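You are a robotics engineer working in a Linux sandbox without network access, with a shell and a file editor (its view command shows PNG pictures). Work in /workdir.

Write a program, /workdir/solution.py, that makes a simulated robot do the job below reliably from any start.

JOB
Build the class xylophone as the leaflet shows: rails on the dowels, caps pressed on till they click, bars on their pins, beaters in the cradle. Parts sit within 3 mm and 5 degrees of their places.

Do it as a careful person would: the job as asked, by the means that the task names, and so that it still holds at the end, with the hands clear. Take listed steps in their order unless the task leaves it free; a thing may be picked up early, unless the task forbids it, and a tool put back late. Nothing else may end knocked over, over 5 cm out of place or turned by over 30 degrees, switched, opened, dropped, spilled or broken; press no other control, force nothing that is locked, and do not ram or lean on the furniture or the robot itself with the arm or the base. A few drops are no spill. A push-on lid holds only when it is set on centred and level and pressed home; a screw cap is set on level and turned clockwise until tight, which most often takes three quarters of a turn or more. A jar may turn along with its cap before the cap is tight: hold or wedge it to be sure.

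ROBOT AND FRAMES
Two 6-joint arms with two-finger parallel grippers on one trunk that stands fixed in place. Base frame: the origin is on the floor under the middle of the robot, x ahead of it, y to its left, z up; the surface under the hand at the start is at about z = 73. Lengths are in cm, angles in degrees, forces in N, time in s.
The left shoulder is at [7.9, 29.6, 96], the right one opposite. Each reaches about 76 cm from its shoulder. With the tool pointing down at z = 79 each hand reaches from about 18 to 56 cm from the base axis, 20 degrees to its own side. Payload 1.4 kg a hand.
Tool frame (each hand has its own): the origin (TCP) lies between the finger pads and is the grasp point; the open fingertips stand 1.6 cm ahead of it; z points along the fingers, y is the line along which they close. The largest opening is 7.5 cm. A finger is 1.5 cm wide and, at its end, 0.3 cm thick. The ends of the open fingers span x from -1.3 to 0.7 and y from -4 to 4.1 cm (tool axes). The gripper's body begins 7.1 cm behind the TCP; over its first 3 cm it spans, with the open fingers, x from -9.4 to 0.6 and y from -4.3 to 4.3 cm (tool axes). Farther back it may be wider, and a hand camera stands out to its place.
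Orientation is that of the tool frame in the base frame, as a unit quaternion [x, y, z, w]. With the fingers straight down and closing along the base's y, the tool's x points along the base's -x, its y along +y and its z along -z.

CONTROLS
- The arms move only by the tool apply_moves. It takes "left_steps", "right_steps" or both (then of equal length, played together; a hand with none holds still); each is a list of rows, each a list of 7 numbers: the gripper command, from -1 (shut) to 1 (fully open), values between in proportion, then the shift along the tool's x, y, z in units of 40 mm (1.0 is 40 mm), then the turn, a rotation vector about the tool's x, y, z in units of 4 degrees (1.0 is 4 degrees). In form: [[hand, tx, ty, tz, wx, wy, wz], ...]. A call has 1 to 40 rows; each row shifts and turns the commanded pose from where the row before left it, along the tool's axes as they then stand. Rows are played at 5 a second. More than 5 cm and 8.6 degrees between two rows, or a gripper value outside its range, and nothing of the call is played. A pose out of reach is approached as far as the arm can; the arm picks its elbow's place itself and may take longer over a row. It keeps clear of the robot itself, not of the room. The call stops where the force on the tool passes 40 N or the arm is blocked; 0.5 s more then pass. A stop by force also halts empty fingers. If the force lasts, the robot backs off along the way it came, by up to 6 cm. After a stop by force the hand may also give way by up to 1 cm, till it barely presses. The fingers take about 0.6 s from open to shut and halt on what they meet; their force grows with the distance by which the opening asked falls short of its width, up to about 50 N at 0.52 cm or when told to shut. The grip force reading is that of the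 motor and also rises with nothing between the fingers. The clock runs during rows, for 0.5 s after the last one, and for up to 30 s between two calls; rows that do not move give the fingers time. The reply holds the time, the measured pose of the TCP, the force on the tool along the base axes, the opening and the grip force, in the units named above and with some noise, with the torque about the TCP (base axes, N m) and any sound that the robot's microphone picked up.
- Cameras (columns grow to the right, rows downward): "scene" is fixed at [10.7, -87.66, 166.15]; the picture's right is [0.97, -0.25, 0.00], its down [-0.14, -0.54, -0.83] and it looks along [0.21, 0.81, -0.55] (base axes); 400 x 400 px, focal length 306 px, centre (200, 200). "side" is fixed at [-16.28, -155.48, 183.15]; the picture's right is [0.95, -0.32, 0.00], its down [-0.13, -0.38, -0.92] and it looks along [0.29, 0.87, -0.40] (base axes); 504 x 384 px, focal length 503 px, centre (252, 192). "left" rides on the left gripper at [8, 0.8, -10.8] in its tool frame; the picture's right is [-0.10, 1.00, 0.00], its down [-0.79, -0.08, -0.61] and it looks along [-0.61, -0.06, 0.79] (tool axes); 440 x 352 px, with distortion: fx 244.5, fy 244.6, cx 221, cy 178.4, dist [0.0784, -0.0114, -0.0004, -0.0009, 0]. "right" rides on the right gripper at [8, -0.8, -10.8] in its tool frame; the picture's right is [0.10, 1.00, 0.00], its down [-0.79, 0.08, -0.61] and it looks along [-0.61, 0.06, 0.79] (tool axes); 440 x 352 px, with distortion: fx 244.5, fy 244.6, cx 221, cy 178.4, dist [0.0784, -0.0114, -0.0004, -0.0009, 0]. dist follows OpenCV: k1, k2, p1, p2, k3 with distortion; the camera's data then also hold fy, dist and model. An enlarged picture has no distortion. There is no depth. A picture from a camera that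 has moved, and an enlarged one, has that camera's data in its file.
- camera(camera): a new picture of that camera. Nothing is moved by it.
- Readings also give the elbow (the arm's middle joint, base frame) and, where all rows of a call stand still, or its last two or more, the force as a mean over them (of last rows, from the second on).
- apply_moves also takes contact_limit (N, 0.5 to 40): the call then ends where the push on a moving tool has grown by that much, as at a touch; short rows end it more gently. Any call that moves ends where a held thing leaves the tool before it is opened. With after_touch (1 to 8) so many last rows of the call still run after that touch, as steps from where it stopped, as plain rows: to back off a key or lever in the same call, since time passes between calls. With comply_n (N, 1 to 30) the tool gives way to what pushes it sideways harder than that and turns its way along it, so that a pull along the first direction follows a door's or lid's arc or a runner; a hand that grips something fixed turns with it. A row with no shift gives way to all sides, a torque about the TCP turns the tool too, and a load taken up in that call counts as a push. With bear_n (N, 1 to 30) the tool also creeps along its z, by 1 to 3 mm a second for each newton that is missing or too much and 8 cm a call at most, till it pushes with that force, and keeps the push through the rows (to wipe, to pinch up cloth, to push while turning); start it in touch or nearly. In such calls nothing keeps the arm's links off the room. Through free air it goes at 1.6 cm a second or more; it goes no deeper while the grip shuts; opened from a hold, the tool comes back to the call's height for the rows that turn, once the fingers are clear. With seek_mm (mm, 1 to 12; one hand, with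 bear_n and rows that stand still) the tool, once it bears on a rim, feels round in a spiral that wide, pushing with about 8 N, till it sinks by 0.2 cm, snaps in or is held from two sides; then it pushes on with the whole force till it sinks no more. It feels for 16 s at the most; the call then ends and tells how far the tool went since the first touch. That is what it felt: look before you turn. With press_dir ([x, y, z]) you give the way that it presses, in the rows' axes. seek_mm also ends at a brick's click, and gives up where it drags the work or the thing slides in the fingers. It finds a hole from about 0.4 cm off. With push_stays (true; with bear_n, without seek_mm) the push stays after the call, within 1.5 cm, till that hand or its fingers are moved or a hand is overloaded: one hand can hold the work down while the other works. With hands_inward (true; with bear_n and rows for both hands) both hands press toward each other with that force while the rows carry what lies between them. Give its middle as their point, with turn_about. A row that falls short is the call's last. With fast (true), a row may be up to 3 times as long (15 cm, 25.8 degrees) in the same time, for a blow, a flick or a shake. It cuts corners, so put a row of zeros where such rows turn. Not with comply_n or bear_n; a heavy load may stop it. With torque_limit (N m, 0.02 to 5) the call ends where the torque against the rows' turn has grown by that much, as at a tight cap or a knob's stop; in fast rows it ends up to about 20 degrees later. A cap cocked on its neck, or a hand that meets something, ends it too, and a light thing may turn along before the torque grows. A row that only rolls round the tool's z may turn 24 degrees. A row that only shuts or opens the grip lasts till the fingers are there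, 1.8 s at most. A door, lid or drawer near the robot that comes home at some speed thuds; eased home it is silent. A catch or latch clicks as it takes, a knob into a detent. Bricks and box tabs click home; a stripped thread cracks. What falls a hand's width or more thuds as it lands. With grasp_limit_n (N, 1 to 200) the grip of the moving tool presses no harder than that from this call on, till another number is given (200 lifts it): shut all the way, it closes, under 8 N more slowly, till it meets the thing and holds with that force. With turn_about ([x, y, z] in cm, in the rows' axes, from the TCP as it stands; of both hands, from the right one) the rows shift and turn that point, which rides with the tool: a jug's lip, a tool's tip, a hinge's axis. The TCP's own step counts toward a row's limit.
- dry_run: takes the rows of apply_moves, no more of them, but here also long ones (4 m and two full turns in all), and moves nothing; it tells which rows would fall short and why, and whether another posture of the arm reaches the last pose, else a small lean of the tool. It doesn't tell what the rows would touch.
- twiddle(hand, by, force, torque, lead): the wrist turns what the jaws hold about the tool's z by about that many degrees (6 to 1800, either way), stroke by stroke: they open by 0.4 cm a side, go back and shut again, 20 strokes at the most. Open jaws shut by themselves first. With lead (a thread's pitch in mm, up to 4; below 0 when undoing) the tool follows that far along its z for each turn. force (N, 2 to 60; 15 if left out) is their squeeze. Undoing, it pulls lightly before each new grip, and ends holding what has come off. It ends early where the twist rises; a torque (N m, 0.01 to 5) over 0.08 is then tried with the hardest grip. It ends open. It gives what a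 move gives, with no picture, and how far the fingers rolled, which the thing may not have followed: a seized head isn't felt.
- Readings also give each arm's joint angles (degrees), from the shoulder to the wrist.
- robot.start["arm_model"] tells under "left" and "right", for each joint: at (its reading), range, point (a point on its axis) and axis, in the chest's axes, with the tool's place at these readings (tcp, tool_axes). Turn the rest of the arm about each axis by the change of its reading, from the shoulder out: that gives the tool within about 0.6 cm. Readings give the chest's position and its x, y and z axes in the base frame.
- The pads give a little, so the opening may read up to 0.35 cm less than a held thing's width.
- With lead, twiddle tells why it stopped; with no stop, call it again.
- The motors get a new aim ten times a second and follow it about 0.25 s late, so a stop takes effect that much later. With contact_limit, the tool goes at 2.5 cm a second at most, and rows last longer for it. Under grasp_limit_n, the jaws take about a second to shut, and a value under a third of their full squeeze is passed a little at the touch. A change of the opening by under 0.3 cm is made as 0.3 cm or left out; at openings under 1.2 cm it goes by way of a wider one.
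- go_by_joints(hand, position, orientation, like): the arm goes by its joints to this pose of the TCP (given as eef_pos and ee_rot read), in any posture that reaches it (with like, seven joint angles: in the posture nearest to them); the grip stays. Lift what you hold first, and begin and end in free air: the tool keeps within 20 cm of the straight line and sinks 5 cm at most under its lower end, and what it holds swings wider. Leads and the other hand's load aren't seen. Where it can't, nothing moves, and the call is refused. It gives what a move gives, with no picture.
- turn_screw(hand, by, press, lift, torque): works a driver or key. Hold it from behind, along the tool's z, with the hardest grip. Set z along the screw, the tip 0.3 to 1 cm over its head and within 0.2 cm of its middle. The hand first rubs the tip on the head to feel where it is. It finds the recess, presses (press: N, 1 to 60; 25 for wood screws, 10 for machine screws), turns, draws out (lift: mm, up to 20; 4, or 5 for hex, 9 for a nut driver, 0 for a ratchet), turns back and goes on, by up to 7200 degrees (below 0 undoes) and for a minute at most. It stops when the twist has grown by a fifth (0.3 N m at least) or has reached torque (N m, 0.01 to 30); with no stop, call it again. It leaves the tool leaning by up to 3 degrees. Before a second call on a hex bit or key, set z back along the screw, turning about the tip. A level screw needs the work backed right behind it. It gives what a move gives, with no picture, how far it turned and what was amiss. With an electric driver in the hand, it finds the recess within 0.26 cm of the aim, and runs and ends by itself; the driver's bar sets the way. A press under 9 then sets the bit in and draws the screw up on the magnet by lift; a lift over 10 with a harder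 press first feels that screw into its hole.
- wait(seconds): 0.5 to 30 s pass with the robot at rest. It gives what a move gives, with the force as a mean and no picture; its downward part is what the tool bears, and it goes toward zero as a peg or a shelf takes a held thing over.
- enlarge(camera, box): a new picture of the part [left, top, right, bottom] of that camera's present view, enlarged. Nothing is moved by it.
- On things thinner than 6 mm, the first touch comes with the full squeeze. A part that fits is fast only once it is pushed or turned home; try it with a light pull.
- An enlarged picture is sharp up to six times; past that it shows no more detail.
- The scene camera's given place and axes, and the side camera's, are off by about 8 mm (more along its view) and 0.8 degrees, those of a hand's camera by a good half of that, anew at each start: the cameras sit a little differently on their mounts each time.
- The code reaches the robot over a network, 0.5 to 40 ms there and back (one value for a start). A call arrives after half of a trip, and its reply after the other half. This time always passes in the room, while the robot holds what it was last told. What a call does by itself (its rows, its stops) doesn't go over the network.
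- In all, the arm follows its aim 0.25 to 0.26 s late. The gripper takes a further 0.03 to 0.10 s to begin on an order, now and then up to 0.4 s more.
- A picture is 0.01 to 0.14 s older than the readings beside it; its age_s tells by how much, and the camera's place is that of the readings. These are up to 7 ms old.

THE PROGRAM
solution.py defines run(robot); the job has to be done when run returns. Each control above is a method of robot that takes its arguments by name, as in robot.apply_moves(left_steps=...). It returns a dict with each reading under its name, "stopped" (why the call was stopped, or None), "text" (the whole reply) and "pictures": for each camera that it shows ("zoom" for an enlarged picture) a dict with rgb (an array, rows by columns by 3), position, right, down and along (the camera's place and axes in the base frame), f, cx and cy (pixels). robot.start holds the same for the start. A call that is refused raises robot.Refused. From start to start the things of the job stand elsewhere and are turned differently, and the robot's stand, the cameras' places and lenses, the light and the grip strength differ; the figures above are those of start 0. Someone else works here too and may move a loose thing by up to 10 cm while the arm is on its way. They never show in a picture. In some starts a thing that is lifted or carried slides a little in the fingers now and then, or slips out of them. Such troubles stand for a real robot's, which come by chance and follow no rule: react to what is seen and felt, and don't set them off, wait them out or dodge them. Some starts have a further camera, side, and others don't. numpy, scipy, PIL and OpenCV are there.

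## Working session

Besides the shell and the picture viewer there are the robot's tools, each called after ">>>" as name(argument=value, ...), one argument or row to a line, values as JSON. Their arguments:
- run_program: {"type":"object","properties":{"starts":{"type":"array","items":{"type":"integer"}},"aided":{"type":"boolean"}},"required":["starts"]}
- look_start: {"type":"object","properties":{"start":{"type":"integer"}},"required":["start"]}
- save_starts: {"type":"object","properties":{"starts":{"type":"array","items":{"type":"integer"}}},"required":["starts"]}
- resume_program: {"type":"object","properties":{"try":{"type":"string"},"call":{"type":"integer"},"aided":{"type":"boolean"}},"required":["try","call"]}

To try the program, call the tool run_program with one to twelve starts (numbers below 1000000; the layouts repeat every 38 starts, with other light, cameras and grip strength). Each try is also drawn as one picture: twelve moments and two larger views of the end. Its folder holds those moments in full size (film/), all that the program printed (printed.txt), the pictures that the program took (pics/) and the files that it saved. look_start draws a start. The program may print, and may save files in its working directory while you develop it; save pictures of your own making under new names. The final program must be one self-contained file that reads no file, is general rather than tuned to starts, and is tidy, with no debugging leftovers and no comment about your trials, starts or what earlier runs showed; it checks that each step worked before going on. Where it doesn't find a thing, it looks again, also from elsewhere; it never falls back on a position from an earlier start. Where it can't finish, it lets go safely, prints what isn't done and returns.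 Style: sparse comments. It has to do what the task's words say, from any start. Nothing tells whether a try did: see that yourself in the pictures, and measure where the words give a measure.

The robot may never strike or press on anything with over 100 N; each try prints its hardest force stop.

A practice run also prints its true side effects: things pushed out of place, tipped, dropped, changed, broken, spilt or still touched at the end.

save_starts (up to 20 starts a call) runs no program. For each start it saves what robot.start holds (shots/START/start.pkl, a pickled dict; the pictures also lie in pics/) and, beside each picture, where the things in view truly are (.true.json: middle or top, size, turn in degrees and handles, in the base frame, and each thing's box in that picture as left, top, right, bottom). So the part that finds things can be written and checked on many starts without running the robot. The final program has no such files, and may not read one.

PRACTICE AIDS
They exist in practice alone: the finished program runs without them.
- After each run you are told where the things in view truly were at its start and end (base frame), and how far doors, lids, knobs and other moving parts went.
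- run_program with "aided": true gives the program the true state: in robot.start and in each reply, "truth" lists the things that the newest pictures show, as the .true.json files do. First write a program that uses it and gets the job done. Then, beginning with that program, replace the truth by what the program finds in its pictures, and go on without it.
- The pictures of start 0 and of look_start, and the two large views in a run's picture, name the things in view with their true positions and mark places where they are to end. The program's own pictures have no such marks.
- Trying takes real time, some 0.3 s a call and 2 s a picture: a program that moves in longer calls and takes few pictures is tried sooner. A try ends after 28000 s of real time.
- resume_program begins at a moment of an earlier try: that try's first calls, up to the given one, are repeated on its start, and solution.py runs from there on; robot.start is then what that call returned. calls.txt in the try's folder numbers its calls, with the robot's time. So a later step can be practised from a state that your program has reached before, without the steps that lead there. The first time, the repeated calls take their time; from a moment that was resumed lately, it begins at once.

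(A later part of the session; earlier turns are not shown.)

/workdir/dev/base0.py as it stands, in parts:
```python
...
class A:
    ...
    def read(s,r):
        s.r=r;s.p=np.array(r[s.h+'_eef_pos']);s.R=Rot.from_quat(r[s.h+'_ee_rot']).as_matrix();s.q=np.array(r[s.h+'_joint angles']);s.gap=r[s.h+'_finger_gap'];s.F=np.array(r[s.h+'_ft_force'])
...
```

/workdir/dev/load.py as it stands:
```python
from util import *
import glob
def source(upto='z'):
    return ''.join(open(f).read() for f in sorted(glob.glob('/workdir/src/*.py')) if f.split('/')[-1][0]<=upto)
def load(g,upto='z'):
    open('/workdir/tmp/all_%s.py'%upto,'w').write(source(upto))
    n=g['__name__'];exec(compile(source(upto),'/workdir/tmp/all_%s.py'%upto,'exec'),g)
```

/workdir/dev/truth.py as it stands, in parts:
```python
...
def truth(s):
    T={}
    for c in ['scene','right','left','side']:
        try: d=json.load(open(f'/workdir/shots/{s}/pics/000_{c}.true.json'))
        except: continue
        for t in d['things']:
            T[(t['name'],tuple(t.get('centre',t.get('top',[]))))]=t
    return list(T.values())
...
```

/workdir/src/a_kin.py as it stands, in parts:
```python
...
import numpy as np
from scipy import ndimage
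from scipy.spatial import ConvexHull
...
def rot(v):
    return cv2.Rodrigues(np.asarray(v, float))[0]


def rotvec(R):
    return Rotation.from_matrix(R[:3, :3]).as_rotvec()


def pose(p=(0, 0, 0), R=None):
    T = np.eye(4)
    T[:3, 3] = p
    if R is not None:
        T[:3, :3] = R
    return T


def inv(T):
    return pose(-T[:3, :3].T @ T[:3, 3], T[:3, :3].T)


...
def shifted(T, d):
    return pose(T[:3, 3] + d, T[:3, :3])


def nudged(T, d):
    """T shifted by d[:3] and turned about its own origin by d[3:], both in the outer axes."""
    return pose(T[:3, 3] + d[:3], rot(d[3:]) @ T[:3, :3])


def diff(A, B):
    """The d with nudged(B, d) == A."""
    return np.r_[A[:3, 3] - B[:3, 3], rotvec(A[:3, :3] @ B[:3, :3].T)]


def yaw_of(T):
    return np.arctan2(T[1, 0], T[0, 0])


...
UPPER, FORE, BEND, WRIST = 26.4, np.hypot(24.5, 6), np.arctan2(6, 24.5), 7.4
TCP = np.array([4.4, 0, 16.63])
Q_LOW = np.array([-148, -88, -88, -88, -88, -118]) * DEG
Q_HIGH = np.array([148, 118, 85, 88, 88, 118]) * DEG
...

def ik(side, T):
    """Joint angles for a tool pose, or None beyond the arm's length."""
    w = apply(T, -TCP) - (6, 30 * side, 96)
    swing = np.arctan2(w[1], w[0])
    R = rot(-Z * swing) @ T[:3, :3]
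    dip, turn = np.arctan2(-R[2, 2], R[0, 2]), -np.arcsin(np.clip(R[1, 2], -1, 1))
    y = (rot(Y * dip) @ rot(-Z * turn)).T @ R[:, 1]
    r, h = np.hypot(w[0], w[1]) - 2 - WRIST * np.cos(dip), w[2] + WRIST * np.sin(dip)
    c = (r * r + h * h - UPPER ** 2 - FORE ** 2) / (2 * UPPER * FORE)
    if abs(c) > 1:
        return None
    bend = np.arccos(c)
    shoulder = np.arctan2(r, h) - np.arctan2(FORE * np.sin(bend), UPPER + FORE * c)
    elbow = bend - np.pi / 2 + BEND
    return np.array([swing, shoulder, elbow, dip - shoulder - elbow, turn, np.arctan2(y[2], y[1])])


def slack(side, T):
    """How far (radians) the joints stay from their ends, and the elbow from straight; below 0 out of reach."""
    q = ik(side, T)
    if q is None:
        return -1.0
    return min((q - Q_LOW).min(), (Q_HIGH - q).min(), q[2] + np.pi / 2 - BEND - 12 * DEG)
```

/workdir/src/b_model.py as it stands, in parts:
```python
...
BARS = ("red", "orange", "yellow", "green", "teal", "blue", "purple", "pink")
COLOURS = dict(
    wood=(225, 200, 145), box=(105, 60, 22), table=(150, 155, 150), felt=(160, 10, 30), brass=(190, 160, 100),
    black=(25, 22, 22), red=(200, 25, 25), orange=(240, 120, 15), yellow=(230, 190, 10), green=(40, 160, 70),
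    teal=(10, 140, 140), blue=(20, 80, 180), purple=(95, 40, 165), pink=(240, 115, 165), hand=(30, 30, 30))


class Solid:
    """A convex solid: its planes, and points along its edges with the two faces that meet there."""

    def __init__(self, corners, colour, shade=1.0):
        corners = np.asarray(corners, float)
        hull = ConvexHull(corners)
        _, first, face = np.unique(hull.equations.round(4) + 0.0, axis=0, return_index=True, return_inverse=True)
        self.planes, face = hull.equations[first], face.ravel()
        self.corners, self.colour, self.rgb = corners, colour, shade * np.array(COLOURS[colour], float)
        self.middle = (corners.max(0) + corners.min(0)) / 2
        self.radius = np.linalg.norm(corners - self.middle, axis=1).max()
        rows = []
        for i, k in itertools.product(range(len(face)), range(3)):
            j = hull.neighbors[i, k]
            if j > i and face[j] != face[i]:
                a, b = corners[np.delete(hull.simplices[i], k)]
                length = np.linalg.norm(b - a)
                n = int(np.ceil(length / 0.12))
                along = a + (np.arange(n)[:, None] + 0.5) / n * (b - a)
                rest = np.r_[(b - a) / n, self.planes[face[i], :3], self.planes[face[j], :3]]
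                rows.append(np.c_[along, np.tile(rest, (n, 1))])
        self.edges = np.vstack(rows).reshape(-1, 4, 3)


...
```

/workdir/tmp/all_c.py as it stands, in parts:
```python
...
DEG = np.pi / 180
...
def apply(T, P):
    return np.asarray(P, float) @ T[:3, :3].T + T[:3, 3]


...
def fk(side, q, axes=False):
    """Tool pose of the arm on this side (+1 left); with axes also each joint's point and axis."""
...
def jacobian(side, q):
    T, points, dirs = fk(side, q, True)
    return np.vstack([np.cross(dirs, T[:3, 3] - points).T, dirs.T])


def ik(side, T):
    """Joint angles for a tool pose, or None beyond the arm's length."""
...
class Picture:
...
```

View /workdir/tmp/a.png

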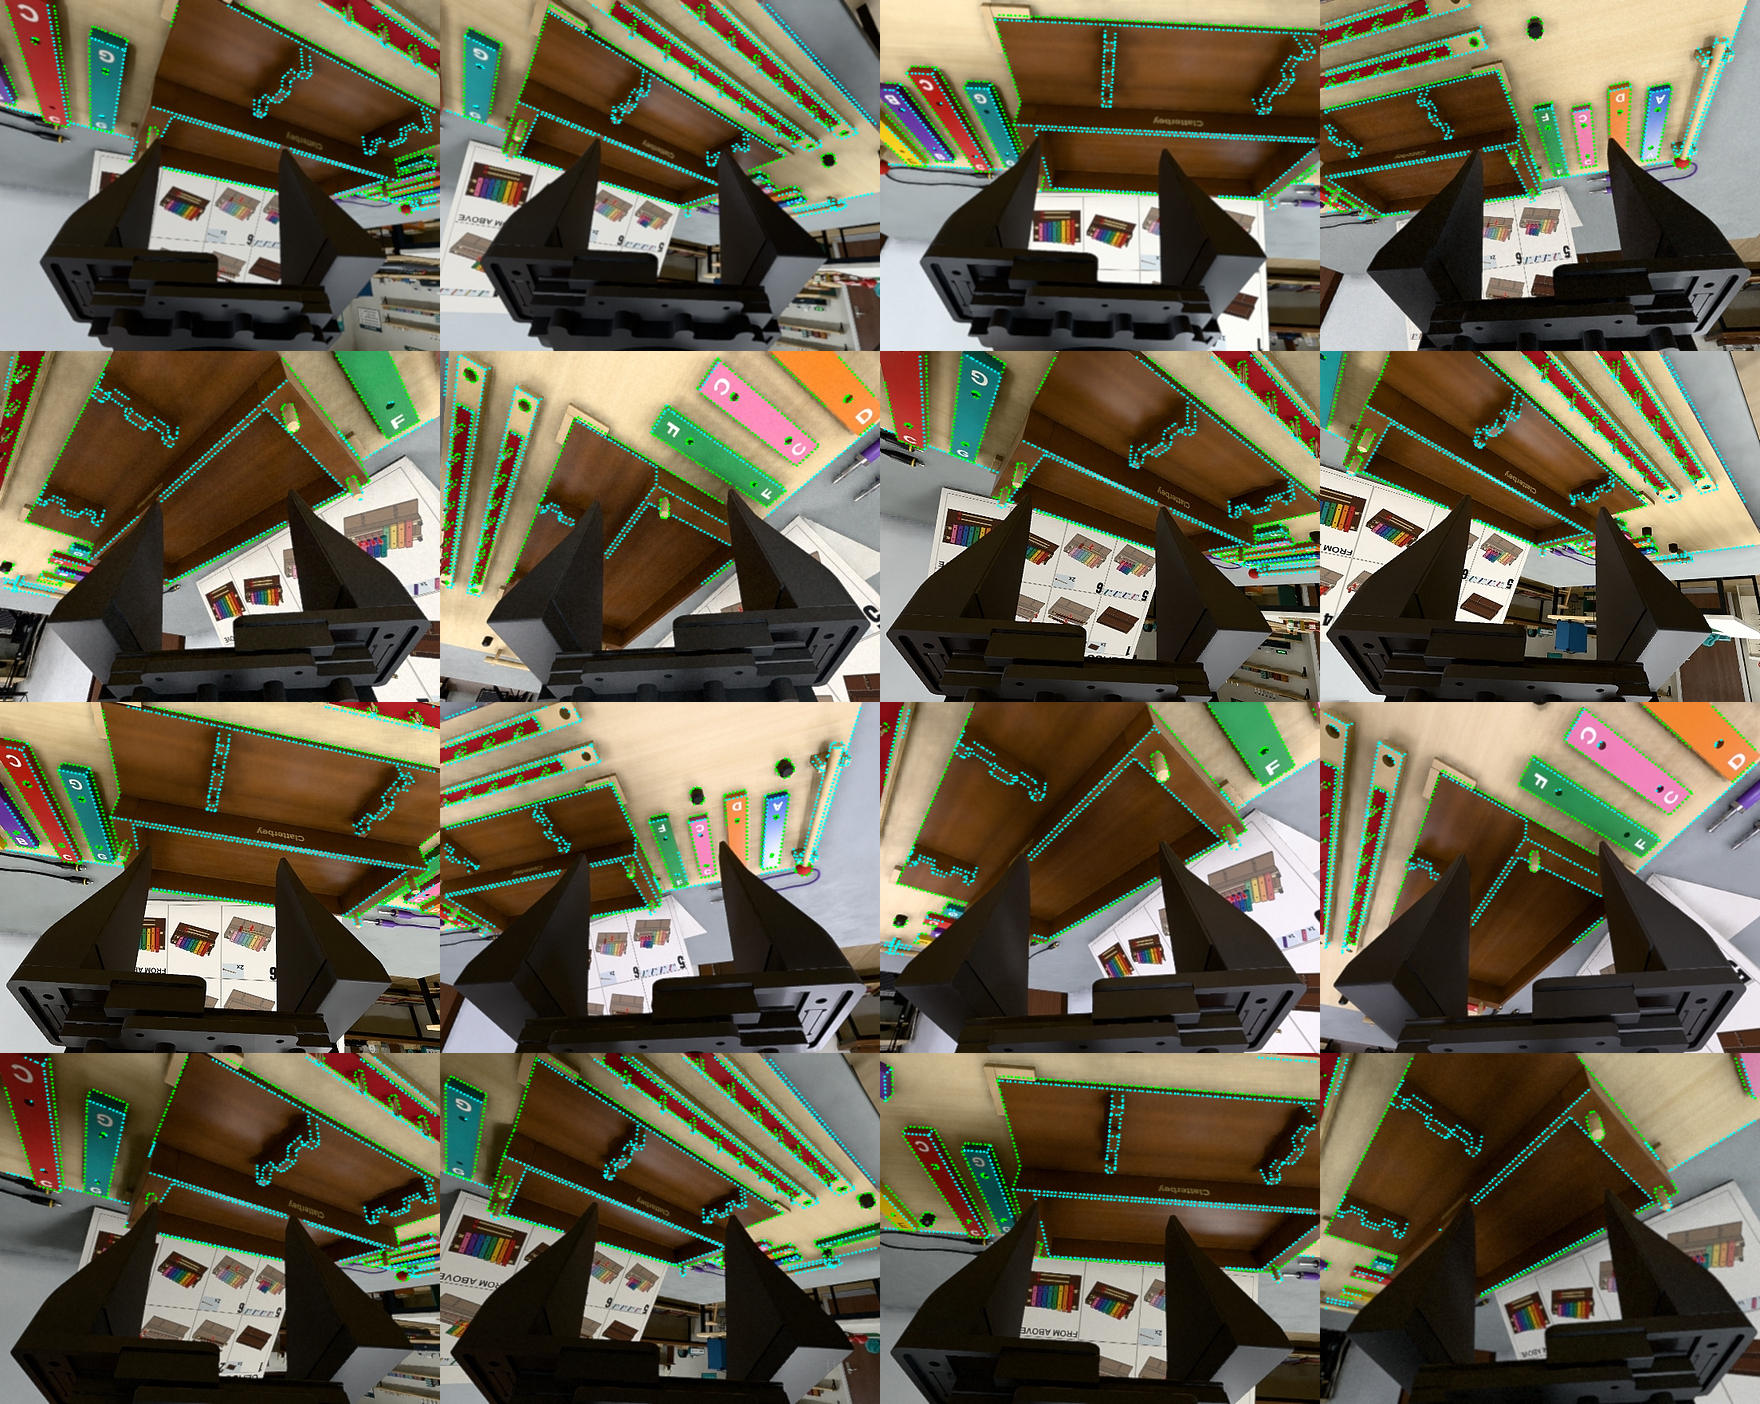

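```bash
cd /workdir; cut -c1-250 runs/010_start44/printed.txt | head -120
```

```text
enlarge {'stopped': None, '1.03 times; it has an f, cx and cy of its own': ''}
dry ok {'stopped': None, 'text': 'every row is in reach', 'every row is in reach': '', 'truth': [{'name': 'pinned felt rail', 'centre': [25.3, 4.0, 75.7], 'size': [33.5, 1.8, 3.1], 'yaw': -90.0, 'tilt': 0, 'foot_top_z': [74.2, 77.3]}, {'name': 'pinne
dry bad {'stopped': None, 'text': 'right hand would fall short: row 3 (row 3: joint 4 at its end (1 is at the shoulder); short by 37.9 cm and 0.0 degrees; no clear posture reaches the last pose from here)', 'right hand would fall short': 'row 3 (row 
dry self {'stopped': None, 'text': "right hand would fall short: row 2 (row 2: the arm would meet the robot's body; short by 8.3 cm and 0.0 degrees; no clear posture reaches the last pose from here)", 'right hand would fall short': "row 2 (row 2: the
j 0 3 lag [ 0.15  0.34  0.35 -0.2  -0.35 -0.2 ] creep [0.   0.04]
   steps [ 0.18  0.27  0.31  0.34  0.4   0.51  0.52  0.53  0.46  0.39  0.36  0.29  0.24  0.18  0.15 -0.04 -0.02 -0.08 -0.23 -0.36 -0.5 ]
j 0 -3 lag [-0.51  0.19  0.15 -0.02 -0.12  0.06] creep [-0.01 -0.05]
   steps [-0.15 -0.26 -0.44 -0.67 -0.82 -0.82 -0.82 -0.79 -0.74 -0.63 -0.53 -0.59 -0.48 -0.51 -0.25 -0.25 -0.03 -0.02  0.01  0.02  0.1 ]
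j 1 3 lag [-0.28  0.92  0.14 -0.03 -0.1   0.11] creep [-0.02 -0.04]
   steps [0.46 0.58 1.07 1.08 1.1  1.04 1.13 1.11 1.1  1.04 1.05 1.09 1.04 1.03 1.13 0.94 0.99 1.   0.76 0.54 0.53]
j 1 -3 lag [-0.29 -0.98  0.06 -0.   -0.04  0.02] creep [-0.01 -0.01]
   steps [-0.05 -0.14 -0.17 -0.85 -0.86 -0.93 -0.92 -0.9  -0.98 -0.9  -0.88 -0.88 -0.83 -0.83 -0.89 -0.88 -0.82 -0.83 -0.8  -0.35 -0.26]
j 2 3 lag [-0.29 -0.63  0.24  0.1  -0.11  0.09] creep [0.11 0.17]
   steps [ 0.25  0.26  0.25  0.57  0.67  0.85  0.84  0.91  0.81  0.78  0.86  0.81  0.59  0.15 -0.03 -0.03 -0.02 -0.08 -0.59 -0.61 -0.72]
j 2 -3 lag [-0.13 -0.43 -0.62  0.11 -0.02  0.06] creep [-0.06 -0.21]
   steps [-0.49 -0.66 -0.67 -1.09 -1.2  -1.28 -1.3  -1.43 -1.44 -1.2  -0.92 -0.9  -0.74 -0.71 -0.39 -0.35 -0.19 -0.01  0.14  0.41  0.59]
j 3 3 lag [-0.15 -0.4  -0.53  0.57 -0.02  0.  ] creep [0.04 0.12]
   steps [ 0.12  0.31  0.29  0.7   0.72  0.72  0.73  0.76  0.93  0.92  0.9   0.28  0.28  0.28  0.28  0.28  0.28  0.29 -0.27 -0.28 -0.28]
j 3 -3 lag [-0.05 -0.4  -0.04 -0.35 -0.02  0.13] creep [0.03 0.06]
   steps [ 0.04  0.06 -0.69 -0.66 -0.69 -0.68 -0.66 -0.78 -0.78 -0.76 -0.52 -0.52 -0.5  -0.5  -0.52 -0.51 -0.52 -0.41  0.44  0.45  0.46]
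press right t=193.6 [ 33.29 -52.15  77.06] err [ 0.04 -0.7  -0.2   0.13 -0.11 -0.19] F [-0.2 -0.6  2.2] gap 0.0
    [-0.09, -0.43, 1.82] [0.08, 0.0, 0.03]
press right t=194.7 [ 33.36 -52.19  76.65] err [ 0.05 -0.56 -0.43  0.23 -0.11 -0.18] F [-0.1 -0.3  1. ] gap 0.0
    [-0.37, -0.43, 1.65] [0.05, 0.0, 0.05]
press right t=195.8 [ 33.26 -52.16  76.28] err [-0.   -0.78 -0.11  0.13 -0.11 -0.23] F [ 0.6 -1.2  0.3] gap 0.0
    [-0.55, -0.01, 2.24] [0.06, 0.03, 0.06]
press right t=196.9 [ 33.28 -52.18  75.86] err [-0.01 -0.71 -0.17  0.13 -0.11 -0.24] F [ 0.2 -0.5  0.9] gap 0.0
    [0.07, -0.77, 1.7] [0.08, -0.02, 0.03]
press right t=198.0 [ 33.29 -52.17  75.43] err [ 0.   -0.56 -0.36  0.32 -0.14 -0.23] F [-0.8 -0.4  1.3] gap 0.0
    [-0.99, -0.21, 2.15] [0.04, 0.01, 0.04]
press right t=199.1 [ 33.34 -52.2   75.04] err [ 0.02 -0.61 -0.32  0.17 -0.11 -0.21] F [ 0.4 -1.   1.7] gap 0.0
    [-0.26, -0.56, 1.59] [0.03, -0.01, 0.04]
press right t=200.2 [ 33.29 -52.16  74.64] err [ 0.01 -0.6  -0.31  0.31 -0.14 -0.22] F [ 0.5 -0.6  1.5] gap 0.0
    [-1.09, 0.28, 1.93] [0.07, 0.01, 0.07]
press right t=201.3 [ 33.3  -52.17  74.55] err [ 0.03 -1.17 -0.18  0.59 -0.11 -0.31] F [-0.9  0.2  4.7] gap 0.0
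    [-1.04, 0.06, 4.31] [0.05, -0.05, 0.06]
press right t=202.5 [ 33.3  -52.17  74.52] err [ 0.06 -1.65 -0.35  1.34 -0.05 -0.28] F [-1.5  0.8  6. ] gap 0.0
    [-2.1, 0.86, 6.71] [0.05, -0.08, 0.08]
press right t=203.6 [ 33.29 -52.18  74.5 ] err [ 0.04 -2.24 -0.38  1.95 -0.05 -0.3 ] F [-2.7  2.   8. ] gap 0.0
    [-2.87, 1.23, 8.86] [0.06, -0.09, 0.1]
press right t=204.7 [ 33.29 -52.18  74.5 ] err [ 0.04 -2.85 -0.41  2.6  -0.05 -0.3 ] F [-4.1  2.9 10.3] gap 0.0
    [-3.69, 2.15, 11.42] [0.04, -0.16, 0.05]
press right t=205.8 [ 33.29 -52.18  74.47] err [ 0.07 -3.36 -0.54  3.33  0.02 -0.28] F [-4.9  3.1 13. ] gap 0.0
    [-4.72, 3.13, 13.52] [0.02, -0.14, 0.11]
press right t=206.9 [ 33.28 -52.19  74.45] err [ 0.08 -4.   -0.46  3.82  0.11 -0.15] F [-5.1  3.6 14.7] gap 0.0
    [-4.87, 3.54, 15.29] [0.03, -0.14, 0.08]
press right t=208.0 [ 33.28 -52.23  74.42] err [ 0.09 -4.4  -0.76  4.71  0.24 -0.15] F [-3.8  3.1 16.9] gap 0.0
    [-4.68, 3.74, 17.31] [0.06, -0.14, 0.08]
press right t=209.1 [ 33.26 -52.26  74.39] err [ 0.11 -4.77 -1.11  5.7   0.44 -0.01] F [-3.6  2.6 19.8] gap 0.0
    [-3.47, 3.42, 19.36] [0.11, -0.11, 0.04]
press right t=210.2 [ 33.25 -52.24  74.36] err [ 0.15 -5.33 -1.12  6.37  0.51  0.03] F [-3.5  3.5 22.2] gap 0.0
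    [-4.29, 3.67, 22.01] [0.06, -0.18, 0.09]
up right t=212.0 [ 32.56 -51.68  78.25] err [ 0.19  0.93  0.71 -0.5   0.37  0.08] F [ 0.4  0.  -2.7] gap 0.0
press right t=216.7 [ 52.24 -52.38  77.32] err [-0.13 -0.58 -0.57  0.45  0.31 -0.24] F [ 0.6 -1.   0.8] gap 0.0
    [0.45, -0.72, 1.19] [-0.01, 0.03, 0.0]
press right t=217.8 [ 52.27 -52.42  76.93] err [-0.14 -0.62 -0.48  0.23  0.39 -0.13] F [ 0.4 -0.7  1.9] gap 0.0
    [1.0, -1.44, 1.51] [-0.03, 0.08, -0.01]
press right t=218.9 [ 52.31 -52.36  76.58] err [-0.09 -0.64 -0.58  0.41  0.28 -0.18] F [ 1.  -1.2  1.2] gap 0.0
    [-0.33, -0.47, 1.95] [0.01, 0.07, 0.05]
press right t=220.0 [ 52.28 -52.39  76.16] err [-0.14 -0.65 -0.51  0.36  0.26 -0.22] F [-0.1 -0.9  2.3] gap 0.0
    [0.35, -0.86, 2.42] [0.0, 0.04, 0.03]
press right t=221.1 [ 52.3  -52.4   75.73] err [-0.14 -0.59 -0.56  0.34  0.26 -0.22] F [-1.4 -0.7  2.1] gap 0.0
    [-1.26, 0.64, 2.5] [0.0, 0.07, -0.01]
press right t=222.2 [ 52.31 -52.4   75.31] err [-0.13 -0.56 -0.56  0.32  0.26 -0.21] F [ 0.3 -0.7  2. ] gap 0.0
    [0.06, -0.47, 1.85] [-0.04, 0.07, 0.05]
press right t=223.4 [ 52.25 -52.37  74.95] err [-0.13 -0.75 -0.3   0.24  0.26 -0.22] F [-0.5 -0.1  2.3] gap 0.0
    [-0.66, 0.15, 2.16] [0.0, 0.04, 0.02]
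press right t=224.5 [ 52.26 -52.37  74.92] err [-0.13 -1.23 -0.37  0.79  0.27 -0.21] F [-1.9  0.6  4.2] gap 0.0
    [-1.26, 0.51, 4.19] [0.03, 0.07, -0.01]
press right t=225.6 [ 52.25 -52.38  74.9 ] err [-0.14 -1.74 -0.38  1.32  0.26 -0.23] F [-2.4  1.   5.9] gap 0.0
    [-2.97, 1.2, 6.35] [0.02, 0.12, 0.05]
press right t=226.7 [ 52.25 -52.38  74.86] err [-0.14 -2.24 -0.39  1.82  0.26 -0.23] F [-4.9  2.4  8.5] gap 0.0
    [-4.61, 1.62, 8.26] [-0.02, 0.13, 0.03]
press right t=227.8 [ 52.26 -52.38  74.84] err [-0.14 -2.74 -0.41  2.35  0.26 -0.22] F [-5.7  0.9  9.1] gap 0.0
    [-5.43, 2.4, 9.94] [-0.03, 0.1, 0.03]
press right t=228.9 [ 52.26 -52.38  74.81] err [-0.14 -3.26 -0.39  2.85  0.26 -0.22] F [-6.8  2.3 11.8] gap 0.0
    [-7.26, 2.99, 11.91] [-0.07, 0.12, 0.04]
press right t=230.0 [ 52.25 -52.38  74.76] err [-0.14 -3.78 -0.32  3.3   0.26 -0.23] F [-8.8  3.1 12.3] gap 0.0
    [-8.43, 3.86, 13.28] [-0.07, 0.09, 0.04]
press right t=231.1 [ 52.24 -52.39  74.73] err [-0.16 -4.32 -0.26  3.78  0.25 -0.24] F [-9.9  3.9 14.5] gap 0.0
    [-10.48, 4.63, 15.04] [-0.09, 0.11, 0.06]
press right t=232.3 [ 52.24 -52.39  74.73] err [-0.2  -4.86 -0.28  4.39  0.16 -0.14] F [-11.7   4.4  16.5] gap 0.0
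    [-12.04, 5.26, 17.33] [-0.08, 0.11, 0.06]
press right t=233.4 [ 52.25 -52.4   74.7 ] err [-0.18 -5.33 -0.41  5.08  0.21 -0.15] F [-13.    5.6  18.1] gap 0.0
    [-14.08, 6.1, 18.87] [-0.07, 0.11, 0.06]
press right t=234.5 [ 52.26 -52.39  74.66] err [-0.2  -5.83 -0.4   5.6   0.16  0.07] F [-13.5   6.7  20.1] gap 0.0
    [-14.64, 6.18, 20.75] [-0.08, 0.12, 0.09]
up right t=236.2 [ 51.51 -51.9   77.83] err [-0.09  0.95  0.92 -0.94  0.25  0.2 ] F [-1.1  0.1 -1.9] gap 0.0
press right t=240.5 [ 62.25 -52.29  77.52] err [-0.12 -0.58 -0.73  0.6   0.03 -0.4 ] F [ 1.4 -1.4  1. ] gap 0.0
    [2.35, -1.58, 1.46] [-0.01, 0.03, 0.08]
press right t=241.7 [ 62.19 -52.16  76.95] err [-0.06 -0.43 -0.74  0.76 -0.02 -0.24] F [-2.8  1.   2.1] gap 0.0
    [-4.34, 1.31, 2.11] [-0.02, 0.02, 0.03]
press right t=242.8 [ 62.31 -52.2   76.79] err [-0.01 -0.64 -0.76  0.66  0.12 -0.19] F [-0.7  0.2  1.3] gap 0.0
    [-1.82, 0.47, 2.11] [0.01, 0.03, 0.05]
press right t=243.9 [ 62.31 -52.19  76.26] err [-0.02 -0.38 -1.05  0.84  0.02 -0.31] F [-0.4  0.   1.4] gap 0.0
    [-0.49, 0.02, 2.04] [0.05, 0.04, 0.04]
press right t=245.0 [ 62.31 -52.21  75.93] err [-0.05 -0.56 -0.81  0.69 -0.04 -0.32] F [-0.4  0.1  1.1] gap 0.0
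    [-1.77, -0.07, 1.77] [0.01, 0.03, 0.0]
press right t=246.1 [ 62.33 -52.2   75.55] err [-0.03 -0.55 -0.87  0.73 -0.03 -0.3 ] F [ 0.6 -0.9  1.7] gap 0.0
    [0.36, -0.57, 2.08] [0.01, 0.01, 0.01]
press right t=247.2 [ 62.32 -52.23  75.14] err [-0.07 -0.56 -0.84  0.72 -0.04 -0.33] F [-1.1  0.   1.8] gap 0.0
    [-2.33, 0.57, 2.16] [0.03, 0.02, 0.08]
press right t=248.3 [ 62.32 -52.22  75.  ] err [-0.06 -0.88 -0.81  1.   -0.04 -0.32] F [-3.3  0.9  3.5] gap 0.0
    [-3.23, 0.89, 3.71] [0.06, 0.07, 0.06]
press right t=249.4 [ 62.32 -52.23  74.97] err [-0.07 -1.3  -0.83  1.45 -0.04 -0.33] F [-5.5  0.4  3.7] gap 0.0
    [-5.41, 1.2, 4.85] [0.02, 0.08, 0.04]
press right t=250.5 [ 62.34 -52.22  74.94] err [-0.05 -1.71 -0.9   1.92 -0.03 -0.31] F [-5.7  2.1  6.6] gap 0.0
    [-6.62, 1.85, 6.26] [-0.03, 0.05, 0.04]
press right t=251.7 [ 62.34 -52.22  74.91] err [-0.05 -2.17 -0.85  2.33 -0.03 -0.31] F [-8.6  4.1  6.9] gap 0.0
    [-9.45, 3.43, 7.61] [-0.06, 0.01, 0.06]
press right t=252.8 [ 62.33 -52.23  74.86] err [-0.06 -2.63 -0.74  2.69 -0.04 -0.33] F [-10.9   3.6   8.6] gap 0.0
    [-11.69, 4.47, 9.2] [-0.1, -0.01, 0.07]
press right t=253.9 [ 62.33 -52.23  74.83] err [-0.06 -3.12 -0.63  3.05 -0.01 -0.21] F [-12.8   3.9   9.6] gap 0.0
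    [-13.25, 4.99, 10.08] [-0.09, 0.01, 0.03]
press right t=255.0 [ 62.35 -52.25  74.82] err [-0.09 -3.38 -1.09  3.91 -0.06 -0.12] F [-13.7   4.7  10.7] gap 0.0
    [-15.18, 5.29, 11.96] [-0.06, 0.04, 0.05]
press right t=256.1 [ 62.35 -52.25  74.79] err [-0.07 -3.73 -1.31  4.62  0.   -0.14] F [-13.2   4.   13. ] gap 0.0
    [-15.03, 5.61, 13.19] [-0.06, 0.02, 0.03]
press right t=257.2 [ 62.36 -52.26  74.77] err [-0.1  -4.04 -1.64  5.39 -0.04 -0.05] F [-14.3   4.4  14.1] gap 0.0
    [-15.72, 5.89, 14.48] [-0.1, 0.07, 0.03]
```

```bash
cd /workdir; cat > dev/t20.py <<'E'
from load import *
load(globals(),'a')
from numpy import sin,cos
R=pickle.load(open('runs/010_start44/survey.pkl','rb'))['R']
i=[k for k,m in enumerate(R) if m=='press'];A=[];B=[]
for m in R[i[0]:]:
    if m=='press' or 'right_mean force' not in m['r']: continue
    q=ik(-1,m['T']);dq=ik(-1,m['cmd'])-q
    w=np.r_[m['r']['right_mean force'],np.array(m['r']['right_moment'])*100]
    A.append(dq);B.append(-jacobian(-1,q).T@w/100)
A=np.array(A);B=np.array(B)
for j in range(6):
    k=np.polyfit(A[:,j],B[:,j],1);print(j,k,np.std(B[:,j]-np.polyval(k,A[:,j])),np.ptp(A[:,j])/DEG)
def grav(side,q):
    T,p,a=fk(side,q,True);cs=[(p[1]+p[2])/2,(p[2]+p[3])/2,p[4],apply(T,(-3,0,-9))];ms=[1.4,1.0,.6,.9];first=[1,2,3,5]
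    return np.array([sum(m*np.cross(c-p[j],-Z)@a[j] for c,m,f in zip(cs,ms,first) if f>=j) for j in range(6)])/10
for _ in range(3):
    q=np.random.uniform(-.8,.8,6);a2,a3,a4=np.cumsum(q[1:4])
    g4=(1.11+.69*cos(q[4]))*cos(a4);g3=g4+4.9*cos(a3)+1.2*sin(a3);g2=g3+8.4*sin(a2)
    print(grav(1,q),np.array([g2,g3,g4,.69*sin(a4)*sin(q[4])]))
E
python3 dev/t20.py; grep -n "bear\|touch\|gbj\|rest\|after" runs/010_start44/printed.txt | cut -c1-700; sed -n 1,5p runs/010_start44/calls.txt | cut -c1-300; python3 -c "
import pickle;d=pickle.load(open('shots/0/start.pkl','rb'));print([k for k in d]);print(d['text'][:1500])"
```

```text
0 [62.418  0.115] 0.13805271703523977 0.39529707807119446
1 [57.517  0.6  ] 1.06856031499433 6.393597642321214
2 [7.863 0.141] 0.45639964928859045 2.1350796921710957
3 [19.899 -0.168] 0.4948527410706478 9.476226056414212
4 [16.671  0.037] 0.15813103864160755 1.0992215650818098
5 [18.219 -0.094] 0.07053494739104597 0.9463158024654797
[ 0.     6.993  2.094 -0.717  0.018  0.024] [ 7.071  2.2   -0.611  0.034]
[0.    1.037 5.491 1.432 0.116 0.019] [ 0.996  5.424  1.365 -0.089]
[ 0.     1.573  4.494  0.828  0.129 -0.035] [ 1.475  4.379  0.714 -0.148]
133:touch right t=269.0 [ 52.57 -51.92  74.99] err [0. 0. 0. 0. 0. 0.] F [-1.6 -0.2  0.3] gap 0.0
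142:after right t=270.1 [ 52.06 -51.57  76.83] err [ 0.08  0.93  0.85 -0.56  0.    0.05] F [-1.2  0.8 -2.3] gap 0.0
143:gbj right t=270.9 [ 52.12 -51.74  76.84] err [ 0.29  0.27 -0.14 -0.04  0.02  0.51] F [ 1.7 -1.6 -0.2] gap 0.0
145:bear right t=274.3 [ 52.35 -51.88  74.68] err [ 0.08  0.31  0.02 -1.01 -0.59  0.43] F [-12.2   5.5  19. ] gap 0.0
156:rest right t=275.4 [ 52.35 -51.88  74.68] err [ 0.08  0.3   0.03 -1.03 -0.56  0.54] F [-12.3   6.   18.3] gap 0.0
157:after right t=276.5 [ 52.39 -51.86  74.94] err [ 0.08  4.81  1.25 -6.7  -0.69  0.46] F [ 1.4 -0.9  2.2] gap 0.0
1 4.0 s apply_moves
2 5.7 s apply_moves
3 5.7 s enlarge
4 5.7 s dry_run
5 5.7 s dry_run
['stopped', 'text', 'time', 'left_eef_pos', 'left_ee_rot', 'left_ft_force', 'left_moment', 'left_finger_gap', 'left_gripper_force', 'left_joint angles', 'left_elbow', 'right_eef_pos', 'right_ee_rot', 'right_ft_force', 'right_moment', 'right_finger_gap', 'right_gripper_force', 'right_joint angles', 'right_elbow', 'chest position', 'chest axes', 'pictures', 'arm_model']
time: 0.0
left_eef_pos: [32.17, 23.03, 102.34]
left_ee_rot: [0.0, 1.0, -0.002, 0.004]
left_ft_force: [0.2, 0.6, 0.1]
left_moment: [-0.04, 0.0, -0.01]
left_finger_gap: 7.5
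left_gripper_force: 0.1
left_joint angles: [12.8, 9.4, 0.0, 84.4, 85.7, 89.9, 12.8]
left_elbow: [12.22, 28.59, 122.01]
right_eef_pos: [25.61, -9.22, 99.97]
right_ee_rot: [-0.002, 1.0, 0.004, -0.001]
right_ft_force: [-0.3, -0.1, 0.3]
right_moment: [0.0, -0.01, 0.01]
right_finger_gap: 7.5
right_gripper_force: 0.0
right_joint angles: [40.7, 9.9, 0.0, 89.4, 80.5, 89.6, 40.4]
right_elbow: [10.92, -25.79, 122.01]
chest position: [0.01, 0.0, 95.99]
chest axes: [[1.0, -0.0004, 0.0], [0.0004, 1.0, 0.0], [0.0, 0.0, 1.0]]
```

```bash
cd /workdir; python3 - <<'E'
s=open('src/a_kin.py').read()
i=s.index('def ik(side, T):')
s=s[:i]+'''def ik(side, T):
    """Joint angles for a tool pose, or a stack of them; beyond the arm's length the elbow comes out straight."""
    R = T[..., :3, :3]
    x, y, z = np.moveaxis(T[..., :3, 3] - R @ TCP - (6, 30 * side, 96), -1, 0)
    swing = np.arctan2(y, x)
    R, c, s = np.moveaxis(R, (-2, -1), (0, 1)), np.cos(swing), np.sin(swing)
    out, across, up = c * R[0] + s * R[1], c * R[1] - s * R[0], R[2]
    dip, turn = np.arctan2(-up[2], out[2]), -np.arcsin(np.clip(across[2], -1, 1))
    c, s = np.cos(dip), np.sin(dip)
    roll = np.arctan2(s * out[1] + c * up[1], np.sin(turn) * (c * out[1] - s * up[1]) + np.cos(turn) * across[1])
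    r, h = np.hypot(x, y) - 2 - WRIST * c, z + WRIST * s
    bend = np.arccos(np.clip((r * r + h * h - UPPER ** 2 - FORE ** 2) / (2 * UPPER * FORE), -1, 1))
    shoulder = np.arctan2(r, h) - np.arctan2(FORE * np.sin(bend), UPPER + FORE * np.cos(bend))
    elbow = bend - np.pi / 2 + BEND
    return np.stack([swing, shoulder, elbow, dip - shoulder - elbow, turn, roll], -1)


def gravity(q):
    """Roughly what the arm's weight does at joints 2 to 5."""
    upper, fore, dip = np.moveaxis(np.cumsum(q[..., 1:4], -1), -1, 0)
    wrist = (1.1 + 0.7 * np.cos(q[..., 4])) * np.cos(dip)
    elbow = wrist + 4.9 * np.cos(fore) + 1.2 * np.sin(fore)
    return np.stack([elbow + 8.4 * np.sin(upper), elbow, wrist, -0.7 * np.sin(dip) * np.sin(q[..., 4])], -1)
'''
s=s.replace("Q_LOW = np.array([-148, -88, -88, -88, -88, -118]) * DEG","Q_LOW = np.array([-148, -88, -64, -88, -88, -118]) * DEG")
s=s.replace('''def inv(T):
    return pose(-T[:3, :3].T @ T[:3, 3], T[:3, :3].T)
''','''def inv(T):
    return np.linalg.inv(T)
''')
s=s.replace('''def yaw_of(T):''','''def between(A, B, share):
    return nudged(A, share * diff(B, A))


def spread(shifts, degrees):
    """A covariance of shifts and turns."""
    return np.diag(np.r_[np.ones(3) * shifts, np.ones(3) * degrees * DEG] ** 2)


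def yaw_of(T):''')
open('src/a_kin.py','w').write(s)
s=open('src/b_model.py').read()
i=s.index('COLOURS = dict(');j=s.index('class Solid')
s=s[:i]+'''COLOURS = dict(
    wood=(228, 203, 152), box=(94, 56, 17), table=(152, 157, 152), felt=(161, 25, 29), brass=(175, 135, 80),
    black=(33, 28, 19), red=(200, 42, 27), orange=(248, 140, 40), yellow=(220, 180, 17), green=(52, 168, 84),
    teal=(22, 148, 144), blue=(42, 108, 205), purple=(102, 58, 156), pink=(250, 135, 178), hand=(38, 30, 17))


'''+s[j:]
open('src/b_model.py','w').write(s)
E
cat > dev/t21.py <<'E'
from load import *
load(globals(),'c')
q=np.random.uniform(-.9,.9,(5,6));T=np.array([fk(1,a) for a in q]);print(np.abs(ik(1,T)-q).max(),np.abs(ik(1,T[0])-q[0]).max())
def grav(side,q):
    T,p,a=fk(side,q,True);cs=[(p[1]+p[2])/2,(p[2]+p[3])/2,p[4],apply(T,(-3,0,-9))];ms=[1.4,1.0,.6,.9];first=[1,2,3,5]
    return np.array([sum(m*np.cross(c-p[j],-Z)@a[j] for c,m,f in zip(cs,ms,first) if f>=j) for j in range(6)])/10
print(gravity(q));print(np.array([grav(1,a)[1:5] for a in q]))
import json
for s in (13,19,27,0):
  from truth import truth
  for t in truth(s):
    if t['tilt']!=0 and 'beater' not in t['name'] or s==0 and ('beater' in t['name'] or 'red' in t['name']): print(s,t)
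E
python3 dev/t21.py; ls shots/13/pics
```

```text
3.141592653589793 1.2212453270876722e-15
[[ 5.332  4.791  0.299 -0.078]
 [10.051  6.486  1.461 -0.169]
 [ 9.986  4.615  0.656  0.355]
 [-4.947  1.203  1.477  0.186]
 [ 5.317  5.594  0.706 -0.175]]
[[ 5.218  4.674  0.183 -0.034]
 [10.141  6.556  1.531 -0.157]
 [ 9.897  4.496  0.537  0.379]
 [-4.912  1.273  1.546  0.173]
 [ 5.226  5.505  0.617 -0.11 ]]
13 {'name': 'pinned felt rail', 'centre': [19.7, -16.4, 73.4], 'size': [33.5, 1.8, 3.1], 'yaw': -90.0, 'tilt': 135, 'foot_top_z': [71.7, 75.1]}
19 {'name': 'black dowel cap', 'centre': [67.9, -42.2, 73.8], 'size': [1.6, 1.6, 1.6], 'yaw': 140.0, 'tilt': 88, 'foot_top_z': [72.7, 74.9], 'box': [279, 311, 287, 319]}
27 {'name': 'black dowel cap', 'centre': [70.0, 18.5, 73.8], 'size': [1.6, 1.6, 1.6], 'yaw': 118.0, 'tilt': 88, 'foot_top_z': [72.7, 74.9]}
0 {'name': 'pinned felt rail', 'centre': [22.5, 14.3, 75.6], 'size': [33.5, 1.8, 3.1], 'yaw': 98.0, 'tilt': 20, 'foot_top_z': [73.0, 78.3], 'box': [205, 256, 230, 287]}
0 {'name': 'red note bar', 'centre': [46.7, -26.6, 74.7], 'size': [2.5, 17.0, 1.1], 'yaw': -90.0, 'tilt': 0, 'foot_top_z': [74.2, 75.3], 'box': [283, 306, 331, 322]}
0 {'name': 'xylophone beater', 'centre': [44.9, 39.2, 76.1], 'size': [2.4, 2.4, 20.5], 'yaw': 91.0, 'tilt': 90, 'foot_top_z': [74.9, 77.3]}
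0 {'name': 'xylophone beater', 'centre': [44.8, -41.2, 76.1], 'size': [2.4, 2.4, 20.5], 'yaw': 91.0, 'tilt': 90, 'foot_top_z': [74.9, 77.3], 'box': [290, 329, 350, 348]}
000_left.json
000_left.png
000_left.true.json
000_right.json
000_right.png
000_right.true.json
000_scene.json
000_scene.png
000_scene.true.json
000_side.json
000_side.png
000_side.true.json
```

```bash
cd /workdir; cat > src/d_arm.py <<'E'


# ---------------------------------------------------------------- an arm

class Trouble(Exception):
    """A step didn't go as planned."""


class Calibration:
    """What separates an arm's readings from its true pose, learnt from its pictures by a Kalman filter."""

    OFFSET, SAG, BASE, HAND, LOCAL, PLAY = slice(0, 6), slice(6, 10), slice(10, 16), slice(16, 22), slice(22, 28), 28
    BACKLASH, CENTRE, ROUGHNESS = 0.18 * DEG, pose((40, 0, 78)), spread(0.05, 0.12)

    def __init__(self, side):
        self.side, self.x = side, np.zeros(29)
        self.x[self.SAG] = np.array([0.03, 0.08, 0.33, 0.2]) * DEG
        self.P = block_diag(spread(2.5 * DEG, 2.5), np.diag(np.array([0.1, 0.15, 0.3, 0.3]) * DEG) ** 2,
                            spread((2, 2, 0.8), (1, 1, 2)), spread(0.12, 0.5), self.ROUGHNESS, self.BACKLASH ** 2)

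    def base(self, x):
        return nudged(self.CENTRE, x[self.BASE]) @ inv(self.CENTRE)

    def tool(self, q, x=None):
        x = self.x if x is None else x
        link = q + x[self.OFFSET]
        link[1:5] += x[self.SAG] * gravity(link)
        link[0] += x[self.PLAY]
        return nudged(self.base(x) @ fk(self.side, link) @ nudged(np.eye(4), x[self.HAND]), x[self.LOCAL])

    def joints(self, T):
        """The readings at which the tool is truly at T (or a stack of poses), the swing's play left out."""
        x, T = self.x, T.copy()
        T[..., :3, 3] -= x[self.LOCAL][:3]
        T[..., :3, :3] = rot(-x[self.LOCAL][3:]) @ T[..., :3, :3]
        link = ik(self.side, inv(self.base(x)) @ T @ inv(nudged(np.eye(4), x[self.HAND])))
        link[..., 1:5] -= x[self.SAG] * gravity(link)
        return link - x[self.OFFSET]

    def slope(self, q):
        T = self.tool(q)
        return np.array([diff(self.tool(q, self.x + d), T) for d in 1e-4 * np.eye(29)]).T / 1e-4

    def doubt(self, q):
        H = self.slope(q)
        return H @ self.P @ H.T

    def follow(self, before, after):
        """A move takes up the swing's play, and leaves behind what was learnt about that one spot."""
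        step, keep, fresh = after - before, np.ones(29), np.zeros((29, 29))
        way = np.linalg.norm(step)
        keep[self.LOCAL] = near = np.exp(-way / 0.3)
        fresh[self.LOCAL, self.LOCAL] = (1 - near ** 2) * self.ROUGHNESS
        keep[self.PLAY] = loose = np.exp(-way / 0.05 - abs(step[0]) / self.BACKLASH)
        fresh[self.PLAY, self.PLAY] = (1 - loose ** 2) * (0.5 * self.BACKLASH) ** 2
        self.x[self.LOCAL] *= near
        self.x[self.PLAY] = np.clip(self.x[self.PLAY] - step[0], -self.BACKLASH, self.BACKLASH)
        self.P = self.P * np.outer(keep, keep) + fresh

    def learn(self, q, T, info):
        """Takes in that the tool was seen at T."""
        info = np.linalg.solve(np.eye(6) + info @ spread(0.02, 0.05), info)
        start = self.x.copy()
        for _ in range(2):
            H = self.slope(q)
            gain = self.P @ H.T @ np.linalg.solve(np.eye(6) + info @ H @ self.P @ H.T, info)
            self.x = start + gain @ (diff(T, self.tool(q)) + H @ (self.x - start))
        self.P = self.P - gain @ H @ self.P
        self.P = (self.P + self.P.T) / 2


class Arm:
    """Moves one tool to true poses, against the sag, friction and play of its joints."""

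    STIFFNESS = np.array([8000, 8000, 8000, 2000, 2000, 2000])
    JERK = np.array([0.1, 0.25, 0.2, 0.25, 0.1, 0.1]) * DEG
    SUBSETS = np.array(list(itertools.product((0, 1), repeat=6)))

    def __init__(self, robot, hand):
        self.robot, self.hand, self.side = robot, hand, 1 if hand == "left" else -1
        self.cal, self.q, self.holds, self.grip = Calibration(self.side), None, None, None
        self.note(robot.start)
        self.aim, self.opening, self.sense = self.q.copy(), self.gap, np.ones(6)
        self.lags = np.array([[-0.3, -0.62, -0.7, -0.35, -0.3, -0.3], [0.3, 0.7, 0.35, 0.5, 0.3, 0.3]]) * DEG
        self.lens = robot.start["pictures"][hand]
        self.mount = self.eye = inv(fk(self.side, self.q)) @ Picture(self.lens).read

    @property
    def T(self):
        return self.cal.tool(self.q)

    def track(self, read):
        q = ik(self.side, read)
        if self.q is not None:
            self.cal.follow(self.q, q)
        self.q = q

    def note(self, reply):
        own = {key.split("_", 1)[1]: value for key, value in reply.items() if key.startswith(self.hand + "_")}
        self.track(pose(own["eef_pos"], Rotation.from_quat(own["ee_rot"]).as_matrix()))
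        self.gap, self.force = own["finger_gap"], np.array(own.get("mean force", own["ft_force"]))
        self.clicked = "click" in reply["text"]

    def slack(self, T):
        """How far the joints stay from their ends at these poses; below 0 out of reach."""
        q = self.cal.joints(T)
        camera = T[..., :2, 3] + T[..., :2, :3] @ self.eye[:3, 3]
        room = (np.linalg.norm(camera - (6, 30 * self.side), axis=-1) - 11) / 20
        return np.minimum(np.minimum(q - Q_LOW, Q_HIGH - q).min(-1), room)

    def photo(self, point=None, zoom=1.0):
        """A picture from the hand's camera, enlarged about a point."""
        size = np.array(self.lens["rgb"].shape[1::-1], float)
        middle = half = size / 2
        if point is not None:
            half, seen = half / zoom, apply(inv(self.T @ self.eye), point)
            middle = self.lens["f"] * seen[:2] / max(seen[2], 1) + (self.lens["cx"], self.lens["cy"])
            middle = np.clip(middle, half, size - half)
        box = np.r_[middle - half, middle + half].tolist()
        pic = Picture(self.robot.enlarge(camera=self.hand, box=box)["pictures"]["zoom"])
        self.track(pic.read @ inv(self.mount))
        return pic

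    def play(self, aims, rest=0):
        """Sends joint aims as rows."""
        aims = list(aims) + [aims[-1]] * rest
        hand = float(np.clip(self.opening / 3.75 - 1, -1, 1))
        while aims:
            rows = []
            while aims and len(rows) < 40:
                D = inv(fk(self.side, self.aim)) @ fk(self.side, aims[0])
                parts = int(max(np.linalg.norm(D[:3, 3]) / 4.5, np.linalg.norm(rotvec(D)) / (8 * DEG))) + 1
                aim = aims.pop(0) if parts == 1 else self.aim + (aims[0] - self.aim) / parts
                D, self.aim = inv(fk(self.side, self.aim)) @ fk(self.side, aim), aim
                rows.append([hand, *(D[:3, 3] / 4).tolist(), *(rotvec(D) / DEG / 4).tolist()])
            reply = self.robot.apply_moves(**{self.hand + "_steps": rows})
            self.note(reply)
            short = [key for key in reply if "out of reach" in key]
            if reply["stopped"] or short:
                self.resume()
                raise Trouble(reply["stopped"] or short[0])

    def resume(self):
        """After a stop the command is unknown: sets it anew, where the tool is."""
        T = fk(self.side, self.q)
        self.aim = self.q.copy()
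        try:
            self.note(self.robot.go_by_joints(hand=self.hand, position=T[:3, 3].tolist(),
                                              orientation=Rotation.from_matrix(T[:3, :3]).as_quat().tolist()))
        except self.robot.Refused:
            pass

    def fingers(self, opening):
        self.opening = opening
        self.play([self.aim], 1)

    def lag(self, sense):
        return np.where(sense > 0, self.lags[1], self.lags[0])

    def run(self, path):
        """Follows true poses, one a row, with each joint's aim ahead by its friction."""
        aims, last = [], self.q
        for q in self.cal.joints(np.array(path)):
            self.sense = np.where(np.abs(q - last) > 0.05 * DEG, np.sign(q - last), self.sense)
            last = q
            aims.append(q + self.lag(self.sense) + np.eye(6)[0] * self.sense[0] * self.cal.BACKLASH)
        self.play(aims, 1)

    def line(self, goal, pace=1.5):
        start = self.T
        d = diff(goal, start)
        n = int(max(np.linalg.norm(d[:3]) / pace, np.linalg.norm(d[3:]) / (5 * DEG))) + 1
        self.run([between(start, goal, (i + 1) / n) for i in range(n)])

    def rise(self, height):
        self.line(shifted(self.T, Z * height), 0.7)

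    def step(self, goal, free=True):
        """One short move. Joints that would have to start by a hair jump instead, so others stand in for them."""
        weight = 1 / np.array([0.03, 0.03, 0.15, 0.35 * DEG, 0.35 * DEG, 0.15 * DEG])
        J, d = weight[:, None] * jacobian(self.side, self.q), weight * diff(goal, self.T)
        moves = np.linalg.pinv(J * self.SUBSETS[:, None], 1e-6) @ d * self.SUBSETS
        smooth = moves * self.sense > 0.2 * DEG
        noise = np.where(smooth, 0.07 * DEG, self.JERK) * np.linalg.norm(J, axis=0) * self.SUBSETS
        best = np.argmin(((moves @ J.T - d) ** 2 + noise ** 2).sum(1))
        move, active, before = moves[best], self.SUBSETS[best] > 0, self.q
        self.sense = np.where(active, np.sign(move), self.sense)
        move[0] += active[0] * (self.sense[0] * self.cal.BACKLASH + self.cal.x[self.cal.PLAY])
        resting = self.lags.mean(0) + 0.3 * (self.lag(self.sense) - self.lags.mean(0))
        self.play([before + move + np.where(active, self.lag(self.sense), resting)])
        miss = before + move - self.q
        if free and self.T[2, 3] - goal[2, 3] < 0.2:
            for j in np.flatnonzero(active):
                self.lags[int(self.sense[j] > 0), j] += 0.4 * np.clip(miss[j], -0.3 * DEG, 0.3 * DEG)

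    def lower(self, goal, pace=0.4, free=True):
        """Goes down to goal in short steps; tells whether nothing was in the way."""
        height = self.T[2, 3] - goal[2, 3]
        stuck = 0
        for above in np.linspace(height, 0, int(max(height, 0) / pace + 0.7) + 1)[1:] if height > 0.3 * pace else [0]:
            before = self.T[2, 3]
            self.step(shifted(goal, Z * above), free)
            stuck = stuck + 1 if before - self.T[2, 3] < 0.25 * pace else 0
            if stuck > 1:
                break
        return self.T[2, 3] - goal[2, 3] < 0.22

    def bear(self, force, spot=None):
        """Aims so far beyond where the tool is (or the spot) that the joints' springs give this force."""
        q = self.q if spot is None else self.cal.joints(spot) - np.eye(6)[0] * self.cal.x[self.cal.PLAY]
        torque = force @ jacobian(self.side, q)[:3]
        aim = q + self.lags.mean(0) + torque / self.STIFFNESS
        self.play([self.aim + (aim - self.aim) * (i + 1) / 3 for i in range(3)], 2)
E
sed -i 's/^from scipy import ndimage/from scipy import ndimage\nfrom scipy.linalg import block_diag/' src/a_kin.py
cat > dev/build.py <<'E'
import sys,glob
src=''.join(open(f).read() for f in sorted(glob.glob('/workdir/src/*.py')))
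for t in sys.argv[1:]: src+='\n\n'+open('/workdir/dev/%s.py'%t).read()
compile(src,'solution.py','exec')
open('/workdir/solution.py','w').write(src);print(len(src.splitlines()),'lines')
E
cat > dev/x1.py <<'E'
np.set_printoptions(precision=2,suppress=True,linewidth=170)
def run(robot):
    a=Arm(robot,'right');rng=np.random.default_rng(1);E=[]
    for k in range(22):
        while True:
            T=tool([rng.uniform(28,62),rng.uniform(-45,8),86],rng.uniform(-5,5)*DEG,rng.uniform(0,35)*DEG)
            if a.slack(T)>3*DEG and a.slack(shifted(T,Z*6))>3*DEG: break
        a.line(shifted(T,Z*6),3);a.line(shifted(T,Z*3));e0=diff(a.T,shifted(T,Z*3))
        a.lower(shifted(T,Z*1.5));e1=diff(a.T,shifted(T,Z*1.5))
        T=shifted(T,np.r_[rng.normal(0,.07,2),0])
        a.lower(shifted(T,Z*.7));e2=diff(a.T,shifted(T,Z*.7));a.lower(shifted(T,Z*.3),free=False);e3=diff(a.T,shifted(T,Z*.3))
        E.append([e0,e1,e2,e3]);print(T[:2,3].round(),(a.q/DEG)[1:4].round(),e0[:3],e1[:3],e2[:3],e2[3:]/DEG,e3[:3])
    E=np.array(E);E[...,3:]/=DEG;print('rms\n',np.sqrt((E**2).mean(0)),'\n',a.lags/DEG)
E
python3 dev/build.py x1
```

```text
688 lines
```

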